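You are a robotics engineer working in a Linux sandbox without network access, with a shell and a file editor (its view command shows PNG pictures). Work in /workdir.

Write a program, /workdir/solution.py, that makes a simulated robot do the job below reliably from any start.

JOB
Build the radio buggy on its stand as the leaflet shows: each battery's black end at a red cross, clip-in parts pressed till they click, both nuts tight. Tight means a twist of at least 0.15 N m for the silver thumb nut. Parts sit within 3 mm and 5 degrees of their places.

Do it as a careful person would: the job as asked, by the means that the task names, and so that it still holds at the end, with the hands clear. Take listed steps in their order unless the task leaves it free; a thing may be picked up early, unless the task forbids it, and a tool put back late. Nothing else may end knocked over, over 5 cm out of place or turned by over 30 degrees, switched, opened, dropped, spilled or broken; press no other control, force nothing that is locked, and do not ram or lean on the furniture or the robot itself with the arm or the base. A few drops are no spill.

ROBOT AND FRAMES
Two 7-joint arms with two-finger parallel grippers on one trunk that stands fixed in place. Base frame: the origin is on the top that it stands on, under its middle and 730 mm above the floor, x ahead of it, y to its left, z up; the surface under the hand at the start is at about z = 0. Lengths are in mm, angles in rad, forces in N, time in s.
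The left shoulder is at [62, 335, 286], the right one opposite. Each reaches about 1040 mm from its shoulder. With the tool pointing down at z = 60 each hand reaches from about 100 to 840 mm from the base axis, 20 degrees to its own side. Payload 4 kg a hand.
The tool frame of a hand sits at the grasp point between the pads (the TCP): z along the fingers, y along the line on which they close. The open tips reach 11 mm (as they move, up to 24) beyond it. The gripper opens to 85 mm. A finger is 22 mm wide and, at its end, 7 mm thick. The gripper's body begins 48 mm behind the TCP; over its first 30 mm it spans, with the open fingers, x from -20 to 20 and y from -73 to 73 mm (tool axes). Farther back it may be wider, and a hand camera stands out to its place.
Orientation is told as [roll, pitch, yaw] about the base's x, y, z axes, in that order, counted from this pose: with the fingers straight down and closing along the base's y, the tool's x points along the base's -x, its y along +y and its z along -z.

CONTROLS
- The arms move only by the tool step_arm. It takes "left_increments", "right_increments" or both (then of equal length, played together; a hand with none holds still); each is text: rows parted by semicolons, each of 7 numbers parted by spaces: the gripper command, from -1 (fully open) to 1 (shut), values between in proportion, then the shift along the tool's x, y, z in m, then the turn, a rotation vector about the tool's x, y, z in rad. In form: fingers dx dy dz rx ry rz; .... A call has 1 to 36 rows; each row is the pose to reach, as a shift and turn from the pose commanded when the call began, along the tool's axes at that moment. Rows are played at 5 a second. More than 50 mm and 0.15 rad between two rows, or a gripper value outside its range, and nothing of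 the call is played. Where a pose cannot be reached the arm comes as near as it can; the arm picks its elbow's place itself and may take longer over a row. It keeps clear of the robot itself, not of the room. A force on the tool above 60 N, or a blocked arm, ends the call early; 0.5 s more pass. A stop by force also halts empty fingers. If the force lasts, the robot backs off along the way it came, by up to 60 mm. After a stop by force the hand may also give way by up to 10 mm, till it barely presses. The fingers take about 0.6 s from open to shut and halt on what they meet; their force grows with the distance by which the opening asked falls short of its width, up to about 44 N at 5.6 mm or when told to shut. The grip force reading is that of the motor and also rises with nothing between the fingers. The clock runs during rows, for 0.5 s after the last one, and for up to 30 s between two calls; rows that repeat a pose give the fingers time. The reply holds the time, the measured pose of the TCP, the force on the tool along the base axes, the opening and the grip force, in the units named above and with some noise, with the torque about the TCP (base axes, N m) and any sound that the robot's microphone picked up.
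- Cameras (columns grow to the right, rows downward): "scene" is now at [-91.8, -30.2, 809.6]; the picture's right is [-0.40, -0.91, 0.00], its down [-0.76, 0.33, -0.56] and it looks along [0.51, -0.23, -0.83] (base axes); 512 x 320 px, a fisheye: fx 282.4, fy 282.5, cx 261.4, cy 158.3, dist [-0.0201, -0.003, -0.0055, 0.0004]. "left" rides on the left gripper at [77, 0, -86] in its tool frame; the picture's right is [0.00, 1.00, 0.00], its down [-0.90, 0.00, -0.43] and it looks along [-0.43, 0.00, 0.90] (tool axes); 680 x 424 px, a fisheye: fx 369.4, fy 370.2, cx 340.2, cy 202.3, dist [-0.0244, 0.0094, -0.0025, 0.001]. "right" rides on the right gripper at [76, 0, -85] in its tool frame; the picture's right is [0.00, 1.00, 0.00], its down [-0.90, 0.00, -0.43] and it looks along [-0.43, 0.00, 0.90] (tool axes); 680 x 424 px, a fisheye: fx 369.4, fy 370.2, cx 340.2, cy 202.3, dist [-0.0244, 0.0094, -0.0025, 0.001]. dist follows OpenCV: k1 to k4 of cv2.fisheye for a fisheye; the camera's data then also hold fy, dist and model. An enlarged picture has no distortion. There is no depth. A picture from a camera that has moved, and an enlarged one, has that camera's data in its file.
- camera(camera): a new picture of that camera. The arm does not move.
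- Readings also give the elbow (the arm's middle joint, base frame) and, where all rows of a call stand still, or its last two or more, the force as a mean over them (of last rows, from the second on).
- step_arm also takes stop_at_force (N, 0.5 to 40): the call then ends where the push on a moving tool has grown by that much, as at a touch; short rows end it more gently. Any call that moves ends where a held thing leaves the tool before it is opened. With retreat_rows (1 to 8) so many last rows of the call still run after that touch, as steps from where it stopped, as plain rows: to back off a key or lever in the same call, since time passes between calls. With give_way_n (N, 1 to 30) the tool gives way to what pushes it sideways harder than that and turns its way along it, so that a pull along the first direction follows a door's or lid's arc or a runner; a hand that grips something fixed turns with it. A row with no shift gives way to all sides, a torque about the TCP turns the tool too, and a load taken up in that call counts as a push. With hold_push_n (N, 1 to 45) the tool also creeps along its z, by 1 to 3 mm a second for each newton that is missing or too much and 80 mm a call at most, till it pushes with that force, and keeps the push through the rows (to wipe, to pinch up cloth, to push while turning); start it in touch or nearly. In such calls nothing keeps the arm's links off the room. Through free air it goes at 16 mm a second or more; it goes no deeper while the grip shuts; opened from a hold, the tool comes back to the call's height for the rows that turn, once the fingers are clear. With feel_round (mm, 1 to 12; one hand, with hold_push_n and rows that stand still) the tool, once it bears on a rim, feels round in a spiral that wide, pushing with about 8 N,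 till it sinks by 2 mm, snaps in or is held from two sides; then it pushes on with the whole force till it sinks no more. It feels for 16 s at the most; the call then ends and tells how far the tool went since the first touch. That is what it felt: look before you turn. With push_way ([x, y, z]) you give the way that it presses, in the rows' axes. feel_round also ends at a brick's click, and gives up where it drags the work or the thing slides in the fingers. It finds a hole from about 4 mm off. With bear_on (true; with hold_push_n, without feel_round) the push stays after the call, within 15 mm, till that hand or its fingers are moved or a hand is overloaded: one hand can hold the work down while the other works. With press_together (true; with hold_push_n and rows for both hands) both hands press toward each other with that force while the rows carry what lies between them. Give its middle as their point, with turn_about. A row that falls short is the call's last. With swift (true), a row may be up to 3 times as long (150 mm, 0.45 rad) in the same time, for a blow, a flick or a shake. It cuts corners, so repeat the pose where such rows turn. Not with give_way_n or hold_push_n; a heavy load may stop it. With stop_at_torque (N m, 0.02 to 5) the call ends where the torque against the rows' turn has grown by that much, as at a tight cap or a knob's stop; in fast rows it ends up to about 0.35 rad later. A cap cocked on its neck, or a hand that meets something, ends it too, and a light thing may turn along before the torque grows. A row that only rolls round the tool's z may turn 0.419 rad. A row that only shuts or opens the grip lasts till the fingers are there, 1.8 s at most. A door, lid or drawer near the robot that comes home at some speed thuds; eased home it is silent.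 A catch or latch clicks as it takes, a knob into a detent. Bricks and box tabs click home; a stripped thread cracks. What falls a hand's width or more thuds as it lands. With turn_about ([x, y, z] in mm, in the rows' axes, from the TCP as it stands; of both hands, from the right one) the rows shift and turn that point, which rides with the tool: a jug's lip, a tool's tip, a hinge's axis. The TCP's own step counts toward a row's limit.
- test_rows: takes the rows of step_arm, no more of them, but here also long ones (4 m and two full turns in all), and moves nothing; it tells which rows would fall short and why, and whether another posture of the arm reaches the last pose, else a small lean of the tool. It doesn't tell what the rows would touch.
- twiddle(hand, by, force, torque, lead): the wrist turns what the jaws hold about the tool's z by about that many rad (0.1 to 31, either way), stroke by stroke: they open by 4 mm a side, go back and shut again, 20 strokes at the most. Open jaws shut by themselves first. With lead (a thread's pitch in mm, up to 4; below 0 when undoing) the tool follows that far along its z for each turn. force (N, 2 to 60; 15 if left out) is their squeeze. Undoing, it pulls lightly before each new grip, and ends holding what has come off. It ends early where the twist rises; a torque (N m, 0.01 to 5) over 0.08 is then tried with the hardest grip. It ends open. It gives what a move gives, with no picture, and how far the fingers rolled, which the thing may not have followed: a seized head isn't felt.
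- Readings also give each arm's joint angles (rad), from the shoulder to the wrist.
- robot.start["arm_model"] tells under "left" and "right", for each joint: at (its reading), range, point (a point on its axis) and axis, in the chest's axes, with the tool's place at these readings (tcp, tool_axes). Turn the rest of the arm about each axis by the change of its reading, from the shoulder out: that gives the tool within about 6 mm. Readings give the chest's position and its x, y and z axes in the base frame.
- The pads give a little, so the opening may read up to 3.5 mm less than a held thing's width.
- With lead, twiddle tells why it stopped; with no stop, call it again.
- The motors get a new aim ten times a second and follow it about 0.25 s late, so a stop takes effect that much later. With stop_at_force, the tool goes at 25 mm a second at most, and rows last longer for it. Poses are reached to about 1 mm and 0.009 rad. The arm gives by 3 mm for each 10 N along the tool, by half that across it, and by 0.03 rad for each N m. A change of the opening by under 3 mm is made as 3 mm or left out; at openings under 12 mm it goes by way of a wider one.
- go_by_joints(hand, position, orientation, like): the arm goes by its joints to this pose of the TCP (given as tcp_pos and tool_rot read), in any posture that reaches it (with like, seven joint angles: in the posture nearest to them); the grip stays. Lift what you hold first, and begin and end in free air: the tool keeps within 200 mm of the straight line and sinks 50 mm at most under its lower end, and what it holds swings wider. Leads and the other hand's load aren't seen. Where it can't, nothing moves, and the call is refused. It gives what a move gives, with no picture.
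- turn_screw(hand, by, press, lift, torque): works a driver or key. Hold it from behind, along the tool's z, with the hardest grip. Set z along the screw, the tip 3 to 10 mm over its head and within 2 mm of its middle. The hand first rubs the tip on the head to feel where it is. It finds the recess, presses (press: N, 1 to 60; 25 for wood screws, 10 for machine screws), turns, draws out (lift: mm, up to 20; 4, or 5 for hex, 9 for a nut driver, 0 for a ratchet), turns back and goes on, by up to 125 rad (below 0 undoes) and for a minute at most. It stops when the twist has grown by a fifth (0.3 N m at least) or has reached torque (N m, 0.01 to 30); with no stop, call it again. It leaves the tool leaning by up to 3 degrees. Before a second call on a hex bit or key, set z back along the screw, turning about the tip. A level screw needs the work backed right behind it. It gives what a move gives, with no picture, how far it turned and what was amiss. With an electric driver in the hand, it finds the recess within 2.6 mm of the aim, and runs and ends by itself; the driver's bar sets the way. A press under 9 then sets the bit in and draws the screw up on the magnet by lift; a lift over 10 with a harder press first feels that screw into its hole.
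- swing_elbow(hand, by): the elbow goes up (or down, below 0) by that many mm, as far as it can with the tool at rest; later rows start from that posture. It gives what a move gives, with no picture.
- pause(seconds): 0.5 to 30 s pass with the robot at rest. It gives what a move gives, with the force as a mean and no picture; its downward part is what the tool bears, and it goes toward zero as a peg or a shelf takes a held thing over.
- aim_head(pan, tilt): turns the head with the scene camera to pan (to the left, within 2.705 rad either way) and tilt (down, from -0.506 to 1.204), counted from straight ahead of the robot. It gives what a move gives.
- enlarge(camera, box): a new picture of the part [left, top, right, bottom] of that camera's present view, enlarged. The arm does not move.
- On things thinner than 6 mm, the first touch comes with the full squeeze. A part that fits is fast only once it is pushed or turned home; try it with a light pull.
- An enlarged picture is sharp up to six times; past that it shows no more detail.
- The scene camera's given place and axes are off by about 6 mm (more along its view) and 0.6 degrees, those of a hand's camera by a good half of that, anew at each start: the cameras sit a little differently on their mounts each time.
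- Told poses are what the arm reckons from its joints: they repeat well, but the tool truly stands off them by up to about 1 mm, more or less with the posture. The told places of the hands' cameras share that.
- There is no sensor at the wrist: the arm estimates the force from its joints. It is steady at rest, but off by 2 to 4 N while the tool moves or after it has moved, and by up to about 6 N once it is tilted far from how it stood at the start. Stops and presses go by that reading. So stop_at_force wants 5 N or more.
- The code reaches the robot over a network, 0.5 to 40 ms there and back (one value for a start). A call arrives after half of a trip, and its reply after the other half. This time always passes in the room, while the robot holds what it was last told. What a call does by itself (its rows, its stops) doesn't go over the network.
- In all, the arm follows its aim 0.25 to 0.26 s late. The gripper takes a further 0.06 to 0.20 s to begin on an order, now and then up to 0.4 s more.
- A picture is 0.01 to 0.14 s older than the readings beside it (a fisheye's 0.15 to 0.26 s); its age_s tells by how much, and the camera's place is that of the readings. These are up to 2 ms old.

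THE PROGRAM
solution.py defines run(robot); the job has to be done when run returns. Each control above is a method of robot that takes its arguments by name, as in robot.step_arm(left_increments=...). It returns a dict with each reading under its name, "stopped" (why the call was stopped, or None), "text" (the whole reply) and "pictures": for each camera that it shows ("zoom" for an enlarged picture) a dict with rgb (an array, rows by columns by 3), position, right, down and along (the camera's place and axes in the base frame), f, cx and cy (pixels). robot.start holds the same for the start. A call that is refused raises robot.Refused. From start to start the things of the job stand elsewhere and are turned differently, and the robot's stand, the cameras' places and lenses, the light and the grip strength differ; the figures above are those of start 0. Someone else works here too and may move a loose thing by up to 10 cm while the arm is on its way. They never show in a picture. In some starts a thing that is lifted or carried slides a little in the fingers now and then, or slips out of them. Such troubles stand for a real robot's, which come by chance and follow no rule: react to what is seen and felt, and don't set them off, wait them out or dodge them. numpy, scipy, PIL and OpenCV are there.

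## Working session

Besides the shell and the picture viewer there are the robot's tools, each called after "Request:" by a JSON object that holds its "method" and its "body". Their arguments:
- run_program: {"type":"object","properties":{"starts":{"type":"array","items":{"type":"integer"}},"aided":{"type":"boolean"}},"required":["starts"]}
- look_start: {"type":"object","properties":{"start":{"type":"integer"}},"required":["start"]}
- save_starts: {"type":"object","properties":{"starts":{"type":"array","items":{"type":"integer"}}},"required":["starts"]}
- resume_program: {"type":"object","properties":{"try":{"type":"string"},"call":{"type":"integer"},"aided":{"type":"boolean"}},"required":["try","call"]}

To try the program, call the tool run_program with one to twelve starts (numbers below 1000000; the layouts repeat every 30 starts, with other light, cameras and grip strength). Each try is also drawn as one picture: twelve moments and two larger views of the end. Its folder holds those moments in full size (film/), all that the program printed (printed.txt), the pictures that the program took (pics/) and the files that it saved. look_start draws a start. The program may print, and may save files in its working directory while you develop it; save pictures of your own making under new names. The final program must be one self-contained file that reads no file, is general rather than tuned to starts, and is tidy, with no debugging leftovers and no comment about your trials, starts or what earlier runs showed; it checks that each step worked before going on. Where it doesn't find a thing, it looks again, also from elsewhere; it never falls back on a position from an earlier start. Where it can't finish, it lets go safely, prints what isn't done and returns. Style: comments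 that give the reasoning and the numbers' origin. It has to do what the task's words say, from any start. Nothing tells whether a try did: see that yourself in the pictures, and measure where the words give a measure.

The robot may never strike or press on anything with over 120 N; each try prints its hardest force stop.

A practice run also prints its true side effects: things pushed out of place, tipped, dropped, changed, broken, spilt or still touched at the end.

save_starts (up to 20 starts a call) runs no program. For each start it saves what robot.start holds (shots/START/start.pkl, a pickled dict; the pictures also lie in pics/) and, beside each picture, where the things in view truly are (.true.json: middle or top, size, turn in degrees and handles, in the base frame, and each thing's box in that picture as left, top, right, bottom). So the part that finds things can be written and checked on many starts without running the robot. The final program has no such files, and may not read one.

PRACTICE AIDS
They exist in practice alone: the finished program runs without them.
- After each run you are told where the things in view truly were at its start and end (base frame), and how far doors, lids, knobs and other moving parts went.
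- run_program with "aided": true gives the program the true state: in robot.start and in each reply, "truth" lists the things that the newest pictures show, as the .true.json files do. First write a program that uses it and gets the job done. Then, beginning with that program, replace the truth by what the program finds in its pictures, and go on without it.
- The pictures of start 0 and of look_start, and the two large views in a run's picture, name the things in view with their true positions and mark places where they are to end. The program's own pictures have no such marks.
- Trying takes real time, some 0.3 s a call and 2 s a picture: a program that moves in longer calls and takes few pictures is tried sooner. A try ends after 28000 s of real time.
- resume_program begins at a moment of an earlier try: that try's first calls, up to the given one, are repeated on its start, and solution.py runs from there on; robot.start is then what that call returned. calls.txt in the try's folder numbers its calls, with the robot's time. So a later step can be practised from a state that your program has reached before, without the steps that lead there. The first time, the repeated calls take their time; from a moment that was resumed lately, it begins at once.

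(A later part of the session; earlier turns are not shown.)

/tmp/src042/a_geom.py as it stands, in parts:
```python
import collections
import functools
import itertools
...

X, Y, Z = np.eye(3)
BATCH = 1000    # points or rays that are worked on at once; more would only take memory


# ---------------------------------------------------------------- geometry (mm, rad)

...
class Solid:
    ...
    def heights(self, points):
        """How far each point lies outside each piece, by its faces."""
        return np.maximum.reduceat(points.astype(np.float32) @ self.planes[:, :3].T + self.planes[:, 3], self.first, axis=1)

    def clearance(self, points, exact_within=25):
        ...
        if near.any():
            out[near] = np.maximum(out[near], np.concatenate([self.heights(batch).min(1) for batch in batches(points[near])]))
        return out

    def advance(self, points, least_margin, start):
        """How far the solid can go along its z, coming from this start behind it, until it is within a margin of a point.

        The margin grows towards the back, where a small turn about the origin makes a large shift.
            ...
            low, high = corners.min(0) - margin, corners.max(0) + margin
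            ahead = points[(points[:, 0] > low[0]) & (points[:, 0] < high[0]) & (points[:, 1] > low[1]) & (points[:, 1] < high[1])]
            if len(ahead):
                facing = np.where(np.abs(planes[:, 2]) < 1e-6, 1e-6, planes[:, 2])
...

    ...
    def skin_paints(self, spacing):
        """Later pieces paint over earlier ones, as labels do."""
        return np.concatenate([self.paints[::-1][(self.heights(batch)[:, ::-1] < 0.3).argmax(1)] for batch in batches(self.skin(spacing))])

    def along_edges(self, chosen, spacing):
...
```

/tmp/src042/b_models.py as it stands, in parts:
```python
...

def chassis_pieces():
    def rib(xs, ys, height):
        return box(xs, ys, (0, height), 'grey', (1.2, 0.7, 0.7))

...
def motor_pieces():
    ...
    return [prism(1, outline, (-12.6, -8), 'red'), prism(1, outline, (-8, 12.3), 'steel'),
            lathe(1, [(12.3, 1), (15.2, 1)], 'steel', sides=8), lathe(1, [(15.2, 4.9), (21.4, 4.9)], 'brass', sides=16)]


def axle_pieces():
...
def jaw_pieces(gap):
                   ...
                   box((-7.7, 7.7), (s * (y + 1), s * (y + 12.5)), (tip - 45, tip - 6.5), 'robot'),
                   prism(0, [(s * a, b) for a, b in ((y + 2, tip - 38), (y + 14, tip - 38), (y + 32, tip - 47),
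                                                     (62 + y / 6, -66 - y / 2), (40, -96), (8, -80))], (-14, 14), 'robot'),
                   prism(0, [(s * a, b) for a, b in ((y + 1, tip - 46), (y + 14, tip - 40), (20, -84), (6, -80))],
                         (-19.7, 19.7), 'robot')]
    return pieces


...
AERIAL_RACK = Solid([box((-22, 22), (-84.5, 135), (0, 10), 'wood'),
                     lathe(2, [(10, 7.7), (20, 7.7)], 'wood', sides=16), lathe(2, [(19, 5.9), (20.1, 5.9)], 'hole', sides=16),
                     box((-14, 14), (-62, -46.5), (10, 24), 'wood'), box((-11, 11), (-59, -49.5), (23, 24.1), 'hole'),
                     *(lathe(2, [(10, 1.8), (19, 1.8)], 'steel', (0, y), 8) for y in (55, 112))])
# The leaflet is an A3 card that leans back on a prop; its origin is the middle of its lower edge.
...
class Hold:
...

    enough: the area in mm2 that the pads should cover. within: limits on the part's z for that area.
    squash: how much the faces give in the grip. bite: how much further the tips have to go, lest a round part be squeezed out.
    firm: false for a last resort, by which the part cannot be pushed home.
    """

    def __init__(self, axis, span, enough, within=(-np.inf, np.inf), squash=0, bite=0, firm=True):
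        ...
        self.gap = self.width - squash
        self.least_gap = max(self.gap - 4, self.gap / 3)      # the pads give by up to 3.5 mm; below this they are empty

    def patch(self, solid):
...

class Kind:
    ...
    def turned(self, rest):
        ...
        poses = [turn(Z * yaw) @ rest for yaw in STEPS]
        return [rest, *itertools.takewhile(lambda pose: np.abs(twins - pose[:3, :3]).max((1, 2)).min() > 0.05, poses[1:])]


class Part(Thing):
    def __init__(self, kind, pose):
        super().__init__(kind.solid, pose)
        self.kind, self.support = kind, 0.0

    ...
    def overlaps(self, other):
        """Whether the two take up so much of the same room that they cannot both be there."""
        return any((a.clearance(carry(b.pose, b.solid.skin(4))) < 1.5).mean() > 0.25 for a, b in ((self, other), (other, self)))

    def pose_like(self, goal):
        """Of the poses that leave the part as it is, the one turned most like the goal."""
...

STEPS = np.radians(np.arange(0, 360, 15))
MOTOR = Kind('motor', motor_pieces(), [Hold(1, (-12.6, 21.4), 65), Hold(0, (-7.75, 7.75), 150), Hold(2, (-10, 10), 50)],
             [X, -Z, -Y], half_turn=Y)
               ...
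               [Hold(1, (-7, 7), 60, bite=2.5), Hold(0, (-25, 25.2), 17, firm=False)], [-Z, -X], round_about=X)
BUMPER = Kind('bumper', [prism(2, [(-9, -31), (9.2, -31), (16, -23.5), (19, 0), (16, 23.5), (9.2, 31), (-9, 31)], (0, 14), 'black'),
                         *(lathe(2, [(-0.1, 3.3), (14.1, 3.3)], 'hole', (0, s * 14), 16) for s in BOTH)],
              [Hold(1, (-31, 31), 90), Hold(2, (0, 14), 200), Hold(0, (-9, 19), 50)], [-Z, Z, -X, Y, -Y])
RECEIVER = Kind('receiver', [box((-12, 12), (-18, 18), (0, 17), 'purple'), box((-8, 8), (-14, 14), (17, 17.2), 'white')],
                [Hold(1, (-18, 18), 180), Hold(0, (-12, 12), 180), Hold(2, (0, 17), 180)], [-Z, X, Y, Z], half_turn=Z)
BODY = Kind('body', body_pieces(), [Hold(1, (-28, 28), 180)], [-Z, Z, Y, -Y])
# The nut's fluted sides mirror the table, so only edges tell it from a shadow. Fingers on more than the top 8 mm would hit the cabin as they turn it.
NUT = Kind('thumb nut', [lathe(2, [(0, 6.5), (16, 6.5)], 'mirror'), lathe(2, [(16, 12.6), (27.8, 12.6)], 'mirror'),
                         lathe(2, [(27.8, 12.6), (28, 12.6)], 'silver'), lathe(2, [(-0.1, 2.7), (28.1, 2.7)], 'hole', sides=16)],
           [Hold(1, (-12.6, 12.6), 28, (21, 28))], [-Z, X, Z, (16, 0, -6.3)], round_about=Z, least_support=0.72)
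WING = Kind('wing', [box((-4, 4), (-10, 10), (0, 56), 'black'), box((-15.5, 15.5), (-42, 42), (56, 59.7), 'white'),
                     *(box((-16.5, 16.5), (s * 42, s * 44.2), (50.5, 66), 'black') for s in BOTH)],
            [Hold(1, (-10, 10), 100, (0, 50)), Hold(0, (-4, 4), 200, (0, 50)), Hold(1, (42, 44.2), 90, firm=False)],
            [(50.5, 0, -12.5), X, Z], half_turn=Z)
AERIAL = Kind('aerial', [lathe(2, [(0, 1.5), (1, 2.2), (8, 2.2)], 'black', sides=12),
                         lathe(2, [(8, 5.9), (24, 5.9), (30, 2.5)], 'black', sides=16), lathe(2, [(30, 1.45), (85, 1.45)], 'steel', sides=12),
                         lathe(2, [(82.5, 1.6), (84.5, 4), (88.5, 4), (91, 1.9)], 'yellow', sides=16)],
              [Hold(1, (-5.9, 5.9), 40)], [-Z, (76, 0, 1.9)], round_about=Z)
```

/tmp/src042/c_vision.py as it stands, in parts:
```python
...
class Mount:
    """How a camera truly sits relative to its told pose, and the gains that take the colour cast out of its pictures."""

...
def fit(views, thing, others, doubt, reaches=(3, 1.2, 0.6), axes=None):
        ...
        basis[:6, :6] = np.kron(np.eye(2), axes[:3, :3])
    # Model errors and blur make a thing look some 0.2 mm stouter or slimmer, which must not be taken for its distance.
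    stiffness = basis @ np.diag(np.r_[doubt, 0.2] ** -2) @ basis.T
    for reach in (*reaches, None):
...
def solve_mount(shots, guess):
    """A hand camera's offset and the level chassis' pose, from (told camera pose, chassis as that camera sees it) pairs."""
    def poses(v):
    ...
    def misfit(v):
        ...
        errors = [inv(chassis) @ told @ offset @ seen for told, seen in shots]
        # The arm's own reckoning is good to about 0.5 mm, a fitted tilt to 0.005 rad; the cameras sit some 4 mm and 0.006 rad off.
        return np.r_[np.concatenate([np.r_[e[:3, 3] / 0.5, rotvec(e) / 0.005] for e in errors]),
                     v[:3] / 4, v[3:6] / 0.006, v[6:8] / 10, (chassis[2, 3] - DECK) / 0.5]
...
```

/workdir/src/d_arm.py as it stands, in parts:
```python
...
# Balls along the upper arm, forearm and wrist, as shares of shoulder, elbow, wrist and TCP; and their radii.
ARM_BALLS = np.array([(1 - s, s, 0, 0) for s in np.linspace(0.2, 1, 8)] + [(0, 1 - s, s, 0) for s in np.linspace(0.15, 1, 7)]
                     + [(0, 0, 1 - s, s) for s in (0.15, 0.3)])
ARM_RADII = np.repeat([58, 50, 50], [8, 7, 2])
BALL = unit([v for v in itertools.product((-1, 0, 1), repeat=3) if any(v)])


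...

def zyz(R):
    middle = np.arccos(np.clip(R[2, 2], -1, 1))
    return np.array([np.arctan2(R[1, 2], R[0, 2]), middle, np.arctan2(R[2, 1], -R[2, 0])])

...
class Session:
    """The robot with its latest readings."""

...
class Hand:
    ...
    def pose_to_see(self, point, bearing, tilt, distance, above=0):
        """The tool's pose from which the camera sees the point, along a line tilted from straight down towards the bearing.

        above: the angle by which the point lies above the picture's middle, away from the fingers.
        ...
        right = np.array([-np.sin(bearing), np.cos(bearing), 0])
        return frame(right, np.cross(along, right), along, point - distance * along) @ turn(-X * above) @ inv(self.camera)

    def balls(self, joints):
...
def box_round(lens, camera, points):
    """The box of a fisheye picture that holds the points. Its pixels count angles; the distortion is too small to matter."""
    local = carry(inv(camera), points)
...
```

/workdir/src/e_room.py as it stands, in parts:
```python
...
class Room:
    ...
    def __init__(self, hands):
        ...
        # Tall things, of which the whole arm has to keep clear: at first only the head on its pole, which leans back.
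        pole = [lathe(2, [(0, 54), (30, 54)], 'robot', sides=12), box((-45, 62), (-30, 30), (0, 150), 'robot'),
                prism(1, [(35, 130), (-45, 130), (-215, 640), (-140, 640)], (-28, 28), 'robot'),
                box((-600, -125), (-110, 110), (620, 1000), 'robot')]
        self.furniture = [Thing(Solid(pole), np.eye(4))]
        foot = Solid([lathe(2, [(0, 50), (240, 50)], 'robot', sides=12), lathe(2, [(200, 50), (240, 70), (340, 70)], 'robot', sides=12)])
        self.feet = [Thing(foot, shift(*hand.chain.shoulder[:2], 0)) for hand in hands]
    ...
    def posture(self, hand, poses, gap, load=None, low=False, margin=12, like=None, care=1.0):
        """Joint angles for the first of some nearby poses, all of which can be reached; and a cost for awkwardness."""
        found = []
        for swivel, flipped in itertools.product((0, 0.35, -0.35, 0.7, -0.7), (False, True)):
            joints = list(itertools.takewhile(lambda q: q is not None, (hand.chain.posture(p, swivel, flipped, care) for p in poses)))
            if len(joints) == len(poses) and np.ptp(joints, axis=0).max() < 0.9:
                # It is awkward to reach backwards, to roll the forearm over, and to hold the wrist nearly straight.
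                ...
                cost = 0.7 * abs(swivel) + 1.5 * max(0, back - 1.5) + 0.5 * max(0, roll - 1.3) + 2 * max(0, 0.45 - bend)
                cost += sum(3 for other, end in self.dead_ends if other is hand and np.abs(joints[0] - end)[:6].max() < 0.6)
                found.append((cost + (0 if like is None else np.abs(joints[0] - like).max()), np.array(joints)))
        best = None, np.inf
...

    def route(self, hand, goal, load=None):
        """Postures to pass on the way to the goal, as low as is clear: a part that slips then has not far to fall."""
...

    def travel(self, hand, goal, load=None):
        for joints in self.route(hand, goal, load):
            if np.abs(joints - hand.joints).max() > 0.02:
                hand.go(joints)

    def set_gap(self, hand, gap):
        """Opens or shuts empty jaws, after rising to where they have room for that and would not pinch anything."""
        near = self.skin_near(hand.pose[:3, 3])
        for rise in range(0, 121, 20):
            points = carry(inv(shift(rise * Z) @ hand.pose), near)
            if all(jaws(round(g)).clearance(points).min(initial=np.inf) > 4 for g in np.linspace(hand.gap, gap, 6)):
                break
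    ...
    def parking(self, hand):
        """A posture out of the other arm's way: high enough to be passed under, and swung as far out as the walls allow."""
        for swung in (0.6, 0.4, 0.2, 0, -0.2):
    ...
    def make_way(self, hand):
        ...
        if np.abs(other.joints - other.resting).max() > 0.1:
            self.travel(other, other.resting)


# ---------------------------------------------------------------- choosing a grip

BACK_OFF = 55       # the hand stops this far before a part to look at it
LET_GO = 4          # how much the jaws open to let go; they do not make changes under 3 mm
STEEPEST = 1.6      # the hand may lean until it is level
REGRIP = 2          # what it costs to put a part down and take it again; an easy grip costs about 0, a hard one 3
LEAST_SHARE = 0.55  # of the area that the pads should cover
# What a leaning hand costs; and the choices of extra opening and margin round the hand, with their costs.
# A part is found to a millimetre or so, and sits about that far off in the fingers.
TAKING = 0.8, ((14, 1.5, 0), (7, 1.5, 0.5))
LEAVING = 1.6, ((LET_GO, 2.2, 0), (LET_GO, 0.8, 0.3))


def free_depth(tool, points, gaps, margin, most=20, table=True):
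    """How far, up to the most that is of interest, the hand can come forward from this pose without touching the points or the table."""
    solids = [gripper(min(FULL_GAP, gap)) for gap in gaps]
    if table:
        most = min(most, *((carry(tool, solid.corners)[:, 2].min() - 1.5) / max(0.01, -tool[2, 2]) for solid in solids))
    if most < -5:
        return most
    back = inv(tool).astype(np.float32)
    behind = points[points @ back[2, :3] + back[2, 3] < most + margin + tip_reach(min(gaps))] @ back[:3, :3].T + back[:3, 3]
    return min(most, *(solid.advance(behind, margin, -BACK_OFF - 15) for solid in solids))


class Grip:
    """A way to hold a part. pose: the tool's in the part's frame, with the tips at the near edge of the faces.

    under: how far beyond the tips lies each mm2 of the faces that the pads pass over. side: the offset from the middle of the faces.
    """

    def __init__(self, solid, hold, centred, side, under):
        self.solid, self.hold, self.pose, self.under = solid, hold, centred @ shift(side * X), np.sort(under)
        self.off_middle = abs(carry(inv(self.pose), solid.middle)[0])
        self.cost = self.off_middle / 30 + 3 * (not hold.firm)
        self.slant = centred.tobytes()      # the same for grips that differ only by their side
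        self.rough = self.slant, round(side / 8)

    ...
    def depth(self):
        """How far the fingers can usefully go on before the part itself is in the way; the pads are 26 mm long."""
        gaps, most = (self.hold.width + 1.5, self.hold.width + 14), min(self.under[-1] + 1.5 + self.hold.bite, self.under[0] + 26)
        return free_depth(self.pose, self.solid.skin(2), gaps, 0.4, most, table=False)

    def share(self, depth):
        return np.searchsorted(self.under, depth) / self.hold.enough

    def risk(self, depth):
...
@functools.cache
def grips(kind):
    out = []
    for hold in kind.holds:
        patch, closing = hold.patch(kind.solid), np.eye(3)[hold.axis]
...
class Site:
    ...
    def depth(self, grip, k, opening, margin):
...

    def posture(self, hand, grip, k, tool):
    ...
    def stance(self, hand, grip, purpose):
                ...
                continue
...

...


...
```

```bash
cd /workdir; pkill -f t_all.py; sed -i 's/for rise in (0, 12, 24)\]/for rise in (0, 15, 35)]/' src/h_build.py; sed -i 's/for r in (0,12,24)/for r in (0,15,35)/; s/if sp\[0\]>=11 and max(n,m)<5/if max(sp)>=11 and max(n,m)<5/' tools/t_all.py; export OMP_NUM_THREADS=1; (python3 tools/t_all.py 4 5 6 7 8 9 3 0 > /tmp/ta1.txt 2>&1 &) ; (python3 tools/t_all.py 13 14 15 16 17 18 19 11 > /tmp/ta2.txt 2>&1 &); sleep 3; for f in src/*.py; do grep -v -E '^\s*note\(|#DEV$' $f | awk -v f=$(basename $f .py | cut -c1) 'length>120 {print f, length}' ; done | cut -d' ' -f1 | uniq -c
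```

```text
      5 a
     11 b
      3 c
      4 d
     27 e
     14 f
     10 g
     13 h
```

```bash
cd /workdir; rm -rf /tmp/srcA; cp -r src /tmp/srcA; cat > /tmp/e.py <<'E'
exec(open('/tmp/sub.py').read())
f='src/a_geom.py'
sub(f,'import collections\n','''"""Builds the radio buggy on its stand, step by step as the leaflet shows.

Every thing is a model of convex, painted pieces. The head's camera finds the room; the hands' cameras are calibrated
on the chassis and then find the parts, roughly by their colours and exactly by their edges. For each step a grip is
chosen that has room both where the part lies and where it belongs, if need be by way of the table. The part is
measured in the fingers together with the buggy, set in by feel, pressed till it clicks or screwed tight, and checked
in a picture. Whatever goes wrong, the step begins again with a look at how things are.

A pose is a 4 x 4 matrix. Lengths are in mm, angles in rad, forces in N.
"""
import collections
''')
sub(f,'geometry (mm, rad)','geometry')
sub(f,'''        return np.maximum.reduceat(points.astype(np.float32) @ self.planes[:, :3].T + self.planes[:, 3], self.first, axis=1)
''','''        over_faces = points.astype(np.float32) @ self.planes[:, :3].T + self.planes[:, 3]
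        return np.maximum.reduceat(over_faces, self.first, axis=1)
''')
sub(f,'''            out[near] = np.maximum(out[near], np.concatenate([self.heights(batch).min(1) for batch in batches(points[near])]))
''','''            exact = np.concatenate([self.heights(batch).min(1) for batch in batches(points[near])])
            out[near] = np.maximum(out[near], exact)
''')
sub(f,'''"""How far the solid can go along its z, coming from this start behind it, until it is within a margin of a point.
''','''"""How far the solid can go along its z, coming from this start behind it, until it is near a point.
''')
sub(f,'''            ahead = points[(points[:, 0] > low[0]) & (points[:, 0] < high[0]) & (points[:, 1] > low[1]) & (points[:, 1] < high[1])]
''','''            x, y = points[:, 0], points[:, 1]
            ahead = points[(x > low[0]) & (x < high[0]) & (y > low[1]) & (y < high[1])]
''')
sub(f,'''        """Later pieces paint over earlier ones, as labels do."""
        return np.concatenate([self.paints[::-1][(self.heights(batch)[:, ::-1] < 0.3).argmax(1)] for batch in batches(self.skin(spacing))])
''','''        """The paint at each point of the skin. Later pieces paint over earlier ones, as labels do."""
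        return np.concatenate([self.paints[::-1][(self.heights(batch)[:, ::-1] < 0.3).argmax(1)]
                               for batch in batches(self.skin(spacing))])
''')

f='src/b_models.py'
sub(f,'''def chassis_pieces():
''','''def chassis_pieces():
    """The grey chassis with its seats, bays and posts, on the wooden stand."""
''')
sub(f,'''            lathe(1, [(12.3, 1), (15.2, 1)], 'steel', sides=8), lathe(1, [(15.2, 4.9), (21.4, 4.9)], 'brass', sides=16)]
''','''            lathe(1, [(12.3, 1), (15.2, 1)], 'steel', sides=8),
            lathe(1, [(15.2, 4.9), (21.4, 4.9)], 'brass', sides=16)]
''')
sub(f,'''                   prism(0, [(s * a, b) for a, b in ((y + 2, tip - 38), (y + 14, tip - 38), (y + 32, tip - 47),
                                                     (62 + y / 6, -66 - y / 2), (40, -96), (8, -80))], (-14, 14), 'robot'),
''','''                   prism(0, [(s * a, b) for a, b in ((y + 2, tip - 38), (y + 14, tip - 38), (y + 32, tip - 47),
                                                     (62 + y / 6, -66 - y / 2), (40, -96), (8, -80))],
                         (-14, 14), 'robot'),
''')
sub(f,'''                     lathe(2, [(10, 7.7), (20, 7.7)], 'wood', sides=16), lathe(2, [(19, 5.9), (20.1, 5.9)], 'hole', sides=16),
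''','''                     lathe(2, [(10, 7.7), (20, 7.7)], 'wood', sides=16),
                     lathe(2, [(19, 5.9), (20.1, 5.9)], 'hole', sides=16),
''')
sub(f,'''    enough: the area in mm2 that the pads should cover. within: limits on the part's z for that area.
    squash: how much the faces give in the grip. bite: how much further the tips have to go, lest a round part be squeezed out.
''','''    enough: the area in mm2 that the pads should cover. within: limits on the part's z for that area.
    squash: how much the faces give in the grip.
    bite: how much further the tips have to go, lest a round part be squeezed out.
''')
sub(f,'''        self.least_gap = max(self.gap - 4, self.gap / 3)      # the pads give by up to 3.5 mm; below this they are empty
''','''        # The pads give by up to 3.5 mm; below this gap they are empty.
        self.least_gap = max(self.gap - 4, self.gap / 3)
''')
sub(f,'''        return [rest, *itertools.takewhile(lambda pose: np.abs(twins - pose[:3, :3]).max((1, 2)).min() > 0.05, poses[1:])]
''','''        new = itertools.takewhile(lambda pose: np.abs(twins - pose[:3, :3]).max((1, 2)).min() > 0.05, poses[1:])
        return [rest, *new]
''')
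sub(f,'''class Part(Thing):
''','''class Part(Thing):
    """A loose part. support: how well the last picture's edges bore out its pose, from 0 to 1."""

''')
sub(f,'''        return any((a.clearance(carry(b.pose, b.solid.skin(4))) < 1.5).mean() > 0.25 for a, b in ((self, other), (other, self)))
''','''        return any((a.clearance(carry(b.pose, b.solid.skin(4))) < 1.5).mean() > 0.25
                   for a, b in ((self, other), (other, self)))
''')
sub(f,'''STEPS = np.radians(np.arange(0, 360, 15))
''','')
sub('src/a_geom.py','''X, Y, Z = np.eye(3)
''','''X, Y, Z = np.eye(3)
STEPS = np.radians(np.arange(0, 360, 15))       # the angles that are tried wherever a turn is free
''')
sub(f,'''BUMPER = Kind('bumper', [prism(2, [(-9, -31), (9.2, -31), (16, -23.5), (19, 0), (16, 23.5), (9.2, 31), (-9, 31)], (0, 14), 'black'),
''','''BUMPER = Kind('bumper', [prism(2, [(-9, -31), (9.2, -31), (16, -23.5), (19, 0), (16, 23.5), (9.2, 31), (-9, 31)],
                               (0, 14), 'black'),
''')
cut(f,"RECEIVER = Kind(","BODY = Kind(",'''RECEIVER = Kind('receiver', [box((-12, 12), (-18, 18), (0, 17), 'purple'),
                             box((-8, 8), (-14, 14), (17, 17.2), 'white')],
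                [Hold(1, (-18, 18), 180), Hold(0, (-12, 12), 180), Hold(2, (0, 17), 180)], [-Z, X, Y, Z], half_turn=Z)
''')
cut(f,"# The nut's fluted","WING = Kind(",'''# The nut's fluted sides mirror the table, so only edges tell it from a shadow.
# Fingers on more than its top 8 mm would hit the cabin as they turn it.
NUT = Kind('thumb nut', [lathe(2, [(0, 6.5), (16, 6.5)], 'mirror'), lathe(2, [(16, 12.6), (27.8, 12.6)], 'mirror'),
                         lathe(2, [(27.8, 12.6), (28, 12.6)], 'silver'),
                         lathe(2, [(-0.1, 2.7), (28.1, 2.7)], 'hole', sides=16)],
           [Hold(1, (-12.6, 12.6), 28, (21, 28))], [-Z, X, Z, (16, 0, -6.3)], round_about=Z, least_support=0.72)
''')
sub(f,'''(30, 2.5)], 'black', sides=16), lathe(2, [(30, 1.45)''','''(30, 2.5)], 'black', sides=16),
                         lathe(2, [(30, 1.45)''')

f='src/c_vision.py'
sub(f,'''    """How a camera truly sits relative to its told pose, and the gains that take the colour cast out of its pictures."""''',
'''    """How a camera truly sits relative to its told pose, and the gains that take out its colour cast."""''')
sub(f,'''    # Model errors and blur make a thing look some 0.2 mm stouter or slimmer, which must not be taken for its distance.
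''','''    # Model errors and blur make a thing look some 0.2 mm stouter or slimmer; that must not be taken for its distance.
''')
sub(f,'''    """A hand camera's offset and the level chassis' pose, from (told camera pose, chassis as that camera sees it) pairs."""''',
'''    """A hand camera's offset and the level chassis' pose, from pairs of told camera pose and chassis as seen."""''')
sub(f,'''        # The arm's own reckoning is good to about 0.5 mm, a fitted tilt to 0.005 rad; the cameras sit some 4 mm and 0.006 rad off.
''','''        # The arm's own reckoning is good to about 0.5 mm and a fitted tilt to 0.005 rad.
        # The cameras sit some 4 mm and 0.006 rad off.
''')

f='src/d_arm.py'
cut(f,"ARM_BALLS = np","ARM_RADII",'''ARM_BALLS = np.array([(1 - s, s, 0, 0) for s in np.linspace(0.2, 1, 8)]
                     + [(0, 1 - s, s, 0) for s in np.linspace(0.15, 1, 7)] + [(0, 0, 1 - s, s) for s in (0.15, 0.3)])
''')
sub(f,'''if any(v)])
''','''if any(v)])      # 26 directions all round
''')
sub(f,'''def zyz(R):
''','''def zyz(R):
    """A turn as three turns about z, y and z, which is how a shoulder or a wrist makes it."""
''')
sub(f,'''    """The robot with its latest readings."""''','''    """The robot with its latest readings, and the sounds of clips: a snap as one takes, a pop as it comes undone."""''')
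sub(f,'''        """The tool's pose from which the camera sees the point, along a line tilted from straight down towards the bearing.
''','''        """The tool's pose from which the camera sees the point along a line tilted from down towards the bearing.
''')
sub(f,'''        return frame(right, np.cross(along, right), along, point - distance * along) @ turn(-X * above) @ inv(self.camera)
''','''        camera = frame(right, np.cross(along, right), along, point - distance * along) @ turn(-X * above)
        return camera @ inv(self.camera)
''')
sub(f,'''    """The box of a fisheye picture that holds the points. Its pixels count angles; the distortion is too small to matter."""''',
'''    """The box of a fisheye picture that holds the points. Its pixels count angles; its distortion hardly matters."""''')
E
python3 /tmp/e.py; for f in src/[a-dz]*.py; do grep -v -E '^\s*note\(|#DEV$' $f | awk -v f=$(basename $f .py | cut -c1) 'length>120 {print f, length, $0}' ; done;  for f in src/e*.py; do grep -v -E '^\s*note\(|#DEV$' $f | awk 'length>120 {print substr($0,1,70)}' ; done
```

```text
b 125     box((s * 17, s * 23), (y + t * 6.3, y + t * 9.1), (10, 12.3), 'wood') for s in BOTH for t in BOTH for y in (-50, 0, 50)])
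        foot = Solid([lathe(2, [(0, 50), (240, 50)], 'robot', sides=12
            joints = list(itertools.takewhile(lambda q: q is not None,
                cost += sum(3 for other, end in self.dead_ends if othe
            """An end of the way may be nearer to a thing than the mar
                aim = np.clip(start + dice.random() * (goal - start) +
        """A posture out of the other arm's way: high enough to be pas
    """How far, up to the most that is of interest, the hand can come 
    behind = points[points @ back[2, :3] + back[2, 3] < most + margin 
    under: how far beyond the tips lies each mm2 of the faces that the
        gaps, most = (self.hold.width + 1.5, self.hold.width + 14), mi
        return free_depth(self.poses[k] @ grip.pose, self.skin, (grip.
            depth, opening, extra = min(((self.depth(grip, k, opening,
                misses = sum(np.all(np.less(apart(tool, miss), (15, 0.
        self.cost = way.cost + way.risk(depth) + taking.cost + leaving
    """Plans that take a part from site to site without a change of gr
            if (start.room or start.stance(hand, way, TAKING)) and goa
    return [thing for thing in (*room.things, *room.furniture, *room.f
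    spots = np.array(list(itertools.product(range(160, 561, 20), np.ar
        if spare[k] > 20 - part.solid.radius / 2 and all(np.linalg.nor
    """The first of two moves to the goal: onto the open table, turned
        firsts, seconds = ([plan.way for plan in plan_moves(a, b, room
                    # If two moves will not do either, the open table 
                    there.cost += REGRIP + (onward[0].cost if onward e
    """The next move on the part's way to its goal, or None; and wheth
    """A hand with its posture over the place where its shut fingers b
            depths = np.minimum.accumulate([free_depth(tool, fixed if 
                found.append((10 * jam + 2 * tried + abs(side) / 2 - m
```

```bash
cd /workdir; cat > /tmp/e.py <<'E'
exec(open('/tmp/sub.py').read())
sub('src/b_models.py','''(10, 12.3), 'wood') for s in BOTH''','''(10, 12.3), 'wood')
    for s in BOTH''')
f='src/e_room.py'
sub(f,'''sides=12), lathe(2, [(200, 50)''','''sides=12),
                      lathe(2, [(200, 50)''')
sub(f,'''        """Joint angles for the first of some nearby poses, all of which can be reached; and a cost for awkwardness."""
''','''        """Joint angles for the first of some nearby poses, all of which can be reached, or None; and their cost."""
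''')
sub(f,'''            joints = list(itertools.takewhile(lambda q: q is not None, (hand.chain.posture(p, swivel, flipped, care) for p in poses)))
''','''            postures = (hand.chain.posture(pose, swivel, flipped, care) for pose in poses)
            joints = list(itertools.takewhile(lambda q: q is not None, postures))
''')
sub(f,'''                cost += sum(3 for other, end in self.dead_ends if other is hand and np.abs(joints[0] - end)[:6].max() < 0.6)
''','''                cost += sum(3 for other, end in self.dead_ends
                            if other is hand and np.abs(joints[0] - end)[:6].max() < 0.6)
''')
cut(f,'    def route(self, hand','    def set_gap(self','''    def travel(self, hand, goal, load=None):
        """Takes the arm to a posture without touching anything."""
        way = Router(self, hand, goal, load).find()
        if way is None:
            self.dead_ends.append((hand, goal))
            raise Trouble(f'the {hand.name} arm has no clear way')
        for joints in way:
            if np.abs(joints - hand.joints).max() > 0.02:
                hand.go(joints)

''')
sub(f,'''        """A posture out of the other arm's way: high enough to be passed under, and swung as far out as the walls allow."""''',
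'''        """A posture out of the other arm's way: high enough to be passed under, and as far out as the walls allow."""''')
sub(f,'''            self.travel(other, other.resting)

''','''            self.travel(other, other.resting)


class Router:
    """Finds postures to pass on the way to a goal, as low as is clear: a part that slips then has not far to fall."""

    def __init__(self, room, hand, goal, load):
        self.room, self.hand, self.load, self.gap = room, hand, load, round(hand.gap)
        self.ends = np.array([hand.joints, goal])
        self.poses = hand.chain.forward(self.ends)[0]
        # It does not sag below both ends, nor needlessly below 50 mm: a part may lie where none was seen.
        self.floor = np.clip(min(carry(pose, hand_skin(self.gap, load))[:, 2].min() for pose in self.poses) - 20, 0, 50)
        self.hand_at_ends, self.arm_at_ends = (found - 1.5 for found in self.clearances(self.ends))
        self.known = {}

    def clearances(self, joints):
        return self.room.clearances(self.hand, joints, self.gap, self.load, floor=self.floor)

    def safe(self, joints):
        """An end may be nearer to a thing than the margin; the hand may stay that near only straight above that end."""
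        of_hand, of_arm = self.clearances(joints)
        sideways = (self.hand.chain.forward(joints)[0][:, None] - self.poses)[:, :, :2]
        away = np.linalg.norm(sideways * (30, 30, 30, 1), axis=(2, 3))      # turns count as at the fingers' corners
        for_hand = (self.hand_at_ends + 0.3 * (away[..., None] - 8).clip(0)).min(1).clip(max=MARGIN)
        return (of_hand >= for_hand).all() and (of_arm >= self.arm_at_ends.min(0).clip(max=MARGIN)).all()

    def clear(self, a, b):
        key = a.tobytes(), b.tobytes()
        if key not in self.known:
            count = 2 + int(np.abs(b - a) @ (60, 60, 40, 50, 25, 30, 12))      # steps of 12 mm or less
            self.known[key] = all(map(self.safe, np.array_split(np.linspace(a, b, count), 1 + count // 20)))
        return self.known[key]

    def reach(self, like, pose, move):
        margin = min(MARGIN, self.hand_at_ends.min(), self.arm_at_ends.min())
        return self.room.posture(self.hand, [shift(move) @ pose], self.gap, self.load, True, margin, like, care=0.3)[0]

    def plain_ways(self):
        """The straight way, then ways over ever higher hurdles, then ways round."""
        (start, goal), (first, last) = self.ends, self.poses
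        yield [goal]
        halfway, top = (start + goal) / 2, max(first[2, 3], last[2, 3])
        middle = frame(*self.hand.chain.forward(halfway)[0][0, :3, :3].T, (first[:3, 3] + last[:3, 3]) / 2)
        for rise in (0, 25, 55, 95, 150, 220):
            up, over, down = (self.reach(like, pose, Z * (top + rise - pose[2, 3]))
                              for like, pose in ((start, first), (halfway, middle), (goal, last)))
            yield from ([up, goal], [down, goal], [up, down, goal], [up, over, down, goal])
        # Walls and the leaflet are got round by way of the open middle of the table.
        ends = (start, first), (goal, last)
        for height, x, y in itertools.product((150, 280), (330, 230, 420), (0, 200, -200)):
            up, down = (self.reach(like, pose, Z * max(0, height - 60 - pose[2, 3])) for like, pose in ends)
            a, b = (self.reach(like, pose, (x, y, height) - pose[:3, 3]) for like, pose in ends)
            yield from ([a, b, goal], [up, a, b, down, goal], [up, a, b, goal], [a, b, down, goal])

    def grown_way(self):
        """Two trees of clear moves grow from both ends, towards random postures, until they meet."""
        (start, goal), dice = self.ends, np.random.default_rng(0)
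        trees, limits = ([[start]], [[goal]]), 0.93 * self.hand.chain.limit.T
        for k in range(400):
            aim = np.clip(start + dice.random() * (goal - start) + dice.normal(0, 0.6, 7), *limits)
            for second, tree in enumerate(trees[::1 if k % 2 else -1]):
                path = min(tree, key=lambda path: np.linalg.norm(path[-1] - aim))
                if second and self.clear(path[-1], aim):
                    tree.append(path + [aim])
                    return self.straightened(trees[0][-1] + trees[1][-1][-2::-1])
                aim = path[-1] + (aim - path[-1]) * min(1, 0.35 / np.linalg.norm(aim - path[-1]))
                if not self.clear(path[-1], aim):
                    break
                tree.append(path + [aim])
        return None

    def straightened(self, path):
        furthest = next(k for k in range(len(path) - 1, 0, -1) if k == 1 or self.clear(path[0], path[k]))
        return [path[furthest]] + (self.straightened(path[furthest:]) if furthest < len(path) - 1 else [])

    def find(self):
        for way in self.plain_ways():
            if all(joints is not None for joints in way) and all(map(self.clear, [self.ends[0], *way], way)):
                return way
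        return self.grown_way()

''')
sub(f,'''    """How far, up to the most that is of interest, the hand can come forward from this pose without touching the points or the table."""
''','''    """How far the hand can come forward from this pose, with these finger gaps, before it nears a point or the table.

    most: the greatest depth that is of interest.
    """
''')
sub(f,'''        most = min(most, *((carry(tool, solid.corners)[:, 2].min() - 1.5) / max(0.01, -tool[2, 2]) for solid in solids))
''','''        lowest = min(carry(tool, solid.corners)[:, 2].min() for solid in solids)
        most = min(most, (lowest - 1.5) / max(0.01, -tool[2, 2]))
''')
sub(f,'''    behind = points[points @ back[2, :3] + back[2, 3] < most + margin + tip_reach(min(gaps))] @ back[:3, :3].T + back[:3, 3]
    return min(most, *(solid.advance(behind, margin, -BACK_OFF - 15) for solid in solids))
''','''    within_reach = points @ back[2, :3] + back[2, 3] < most + margin + tip_reach(min(gaps))
    local = points[within_reach] @ back[:3, :3].T + back[:3, 3]
    return min(most, *(solid.advance(local, margin, -BACK_OFF - 15) for solid in solids))
''')
sub(f,'''    under: how far beyond the tips lies each mm2 of the faces that the pads pass over. side: the offset from the middle of the faces.
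''','''    side: the offset from the middle of the faces.
    under: how far beyond the tips lies each mm2 of the faces that the pads pass over.
''')
sub(f,'''        gaps, most = (self.hold.width + 1.5, self.hold.width + 14), min(self.under[-1] + 1.5 + self.hold.bite, self.under[0] + 26)
''','''        gaps = self.hold.width + 1.5, self.hold.width + 14
        most = min(self.under[-1] + 1.5 + self.hold.bite, self.under[0] + 26)
''')
sub(f,'''    def share(self, depth):
''','''    def share(self, depth):
        """What share of the area that they should cover the pads have at this depth."""
''')
sub(f,'''def grips(kind):
''','''def grips(kind):
    """All ways to hold a kind of part: on each pair of faces, from all round, and in steps of 2 mm along them."""
''')
sub(f,'''        return free_depth(self.poses[k] @ grip.pose, self.skin, (grip.hold.gap, grip.hold.width + opening), margin, grip.depth)
''','''        gaps = grip.hold.gap, grip.hold.width + opening
        return free_depth(self.poses[k] @ grip.pose, self.skin, gaps, margin, grip.depth)
''')
sub(f,'''            depth, opening, extra = min(((self.depth(grip, k, opening, margin), opening, extra) for opening, margin, extra in choices),
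                                        key=lambda item: item[2] + grip.risk(item[0]))
''','''            options = [(self.depth(grip, k, opening, margin), opening, extra) for opening, margin, extra in choices]
            depth, opening, extra = min(options, key=lambda item: item[2] + grip.risk(item[0]))
''')
sub(f,'''                misses = sum(np.all(np.less(apart(tool, miss), (15, 0.35))) for miss in self.room.misses) if self.room else 0
                cost = base + extra + awkward + 1.5 * misses
''','''                misses = self.room.misses if self.room else []
                cost = base + extra + awkward + sum(1.5 for miss in misses if all(np.less(apart(tool, miss), (15, 0.35))))
''')
sub(f,'''        self.cost = way.cost + way.risk(depth) + taking.cost + leaving.cost + 0.04 * np.abs(leaving.joints - taking.joints).max()
        # The tool's pose in the part's frame; where there is area to spare, it stops short of what would be in its way.
''','''        travel = np.abs(leaving.joints - taking.joints).max()
        self.cost = way.cost + way.risk(depth) + taking.cost + leaving.cost + 0.04 * travel
        # The tool's pose in the part's frame. With area to spare, it stops short of what would be in its way.
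''')
sub(f,'''    """Plans that take a part from site to site without a change of grip, the best first, up to this much dearer than that."""
''','''    """Plans that take a part from site to site without a change of grip, the best first.

    ways: the grips to choose from. window: how much dearer than the best a plan may be and still be of interest.
    """
''')
sub(f,'''            if (start.room or start.stance(hand, way, TAKING)) and goal.stance(hand, way, LEAVING) and start.stance(hand, way, TAKING):
''','''            ends = [(goal, LEAVING), (start, TAKING)][::1 if start.room else -1]
            if all(site.stance(hand, way, purpose) for site, purpose in ends):
''')
sub(f,'''    return [thing for thing in (*room.things, *room.furniture, *room.feet, Thing(BUILDING_SPACE, room.chassis.pose)) if thing is not part]
''','''    things = *room.things, *room.furniture, *room.feet, Thing(BUILDING_SPACE, room.chassis.pose)
    return [thing for thing in things if thing is not part]
''')
sub(f,'''    spots = np.array(list(itertools.product(range(160, 561, 20), np.arange(max(near[1], middle[1] - 420), far[1] - 100, 20), [5])))
''','''    # Both arms reach well between 160 and 560 mm ahead.
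    xs, ys = range(160, 561, 20), np.arange(max(near[1], middle[1] - 420), far[1] - 100, 20)
    spots = np.array(list(itertools.product(xs, ys, [5])))
''')
sub(f,'''        if spare[k] > 20 - part.solid.radius / 2 and all(np.linalg.norm(spots[k, :2] - spot[:2]) > 110 for spot in chosen):
''','''        roomy = spare[k] > 20 - part.solid.radius / 2
        if roomy and all(np.linalg.norm(spots[k, :2] - spot[:2]) > 110 for spot in chosen):
''')
sub(f,'''    """The first of two moves to the goal: onto the open table, turned more handily; or None. Its cost is that of both."""''',
'''    """The first of two moves to the goal: onto the open table, turned more handily; or None. It bears both costs."""''')
sub(f,'''        firsts, seconds = ([plan.way for plan in plan_moves(a, b, room.hands, window=2)[:12]] for a, b in ((start, anywhere), (anywhere, goal)))
''','''        firsts, seconds = ([plan.way for plan in plan_moves(a, b, room.hands, window=2)[:12]]
                           for a, b in ((start, anywhere), (anywhere, goal)))
''')
sub(f,'''                    # If two moves will not do either, the open table at least leads on, the more so with the part on another face.
                    there.cost += REGRIP + (onward[0].cost if onward else 30 + 10 * (not seconds) + 5 * part.rests_like(rest))
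''','''                    # If two moves will not do, the open table at least leads on, the more so on another face.
                    unknown = 30 + 10 * (not seconds) + 5 * part.rests_like(rest)
                    there.cost += REGRIP + (onward[0].cost if onward else unknown)
''')
sub(f,'''    """The next move on the part's way to its goal, or None; and whether it ends there. hand: one that is already at the part."""
''','''    """The next move on the part's way to its goal, or None; and whether it ends there.

    hand: one that already stands before the part.
    """
''')
sub(f,'''    """A hand with its posture over the place where its shut fingers begin to push the part, and their first and last pose."""''',
'''    """How to push a part aside with shut fingers: the hand, its posture over the lane, its first and last pose."""''')
sub(f,'''            depths = np.minimum.accumulate([free_depth(tool, fixed if k else near, [0], 1) for k, tool in enumerate(tools)])
''','''            depths = np.minimum.accumulate([free_depth(tool, fixed if k else near, [0], 1)
                                            for k, tool in enumerate(tools)])
''')
sub(f,'''                found.append((10 * jam + 2 * tried + abs(side) / 2 - min(depths[last], 10) / 5 - last / 8 - spare / 20, len(found), start, end))
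''','''                cost = 10 * jam + 2 * tried + abs(side) / 2 - min(depths[last], 10) / 5 - last / 8 - spare / 20
                found.append((cost, len(found), start, end))
''')
E
python3 /tmp/e.py; for f in src/[a-ez]*.py; do grep -v -E '^\s*note\(|#DEV$' $f | awk -v f=$(basename $f .py | cut -c1) 'length>120 {print f, length, $0}' ; done; grep -n 'route(' src/*.py tools/*.py | cut -c1-140; grep -h 'NO\|== \|Error' /tmp/ta1.txt /tmp/ta2.txt | cut -c1-150
```

```text
e 122                 cost = base + extra + awkward + sum(1.5 for miss in misses if all(np.less(apart(tool, miss), (15, 0.35))))
tools/t_all.py:14:    n=len(room.route(hand,j))
tools/t_all.py:23:    m=len(room.route(hand,j,load))
== layout 4 [ 310. -150.   32.] 15
== layout 13 [ 310. -150.   32.] 15
```

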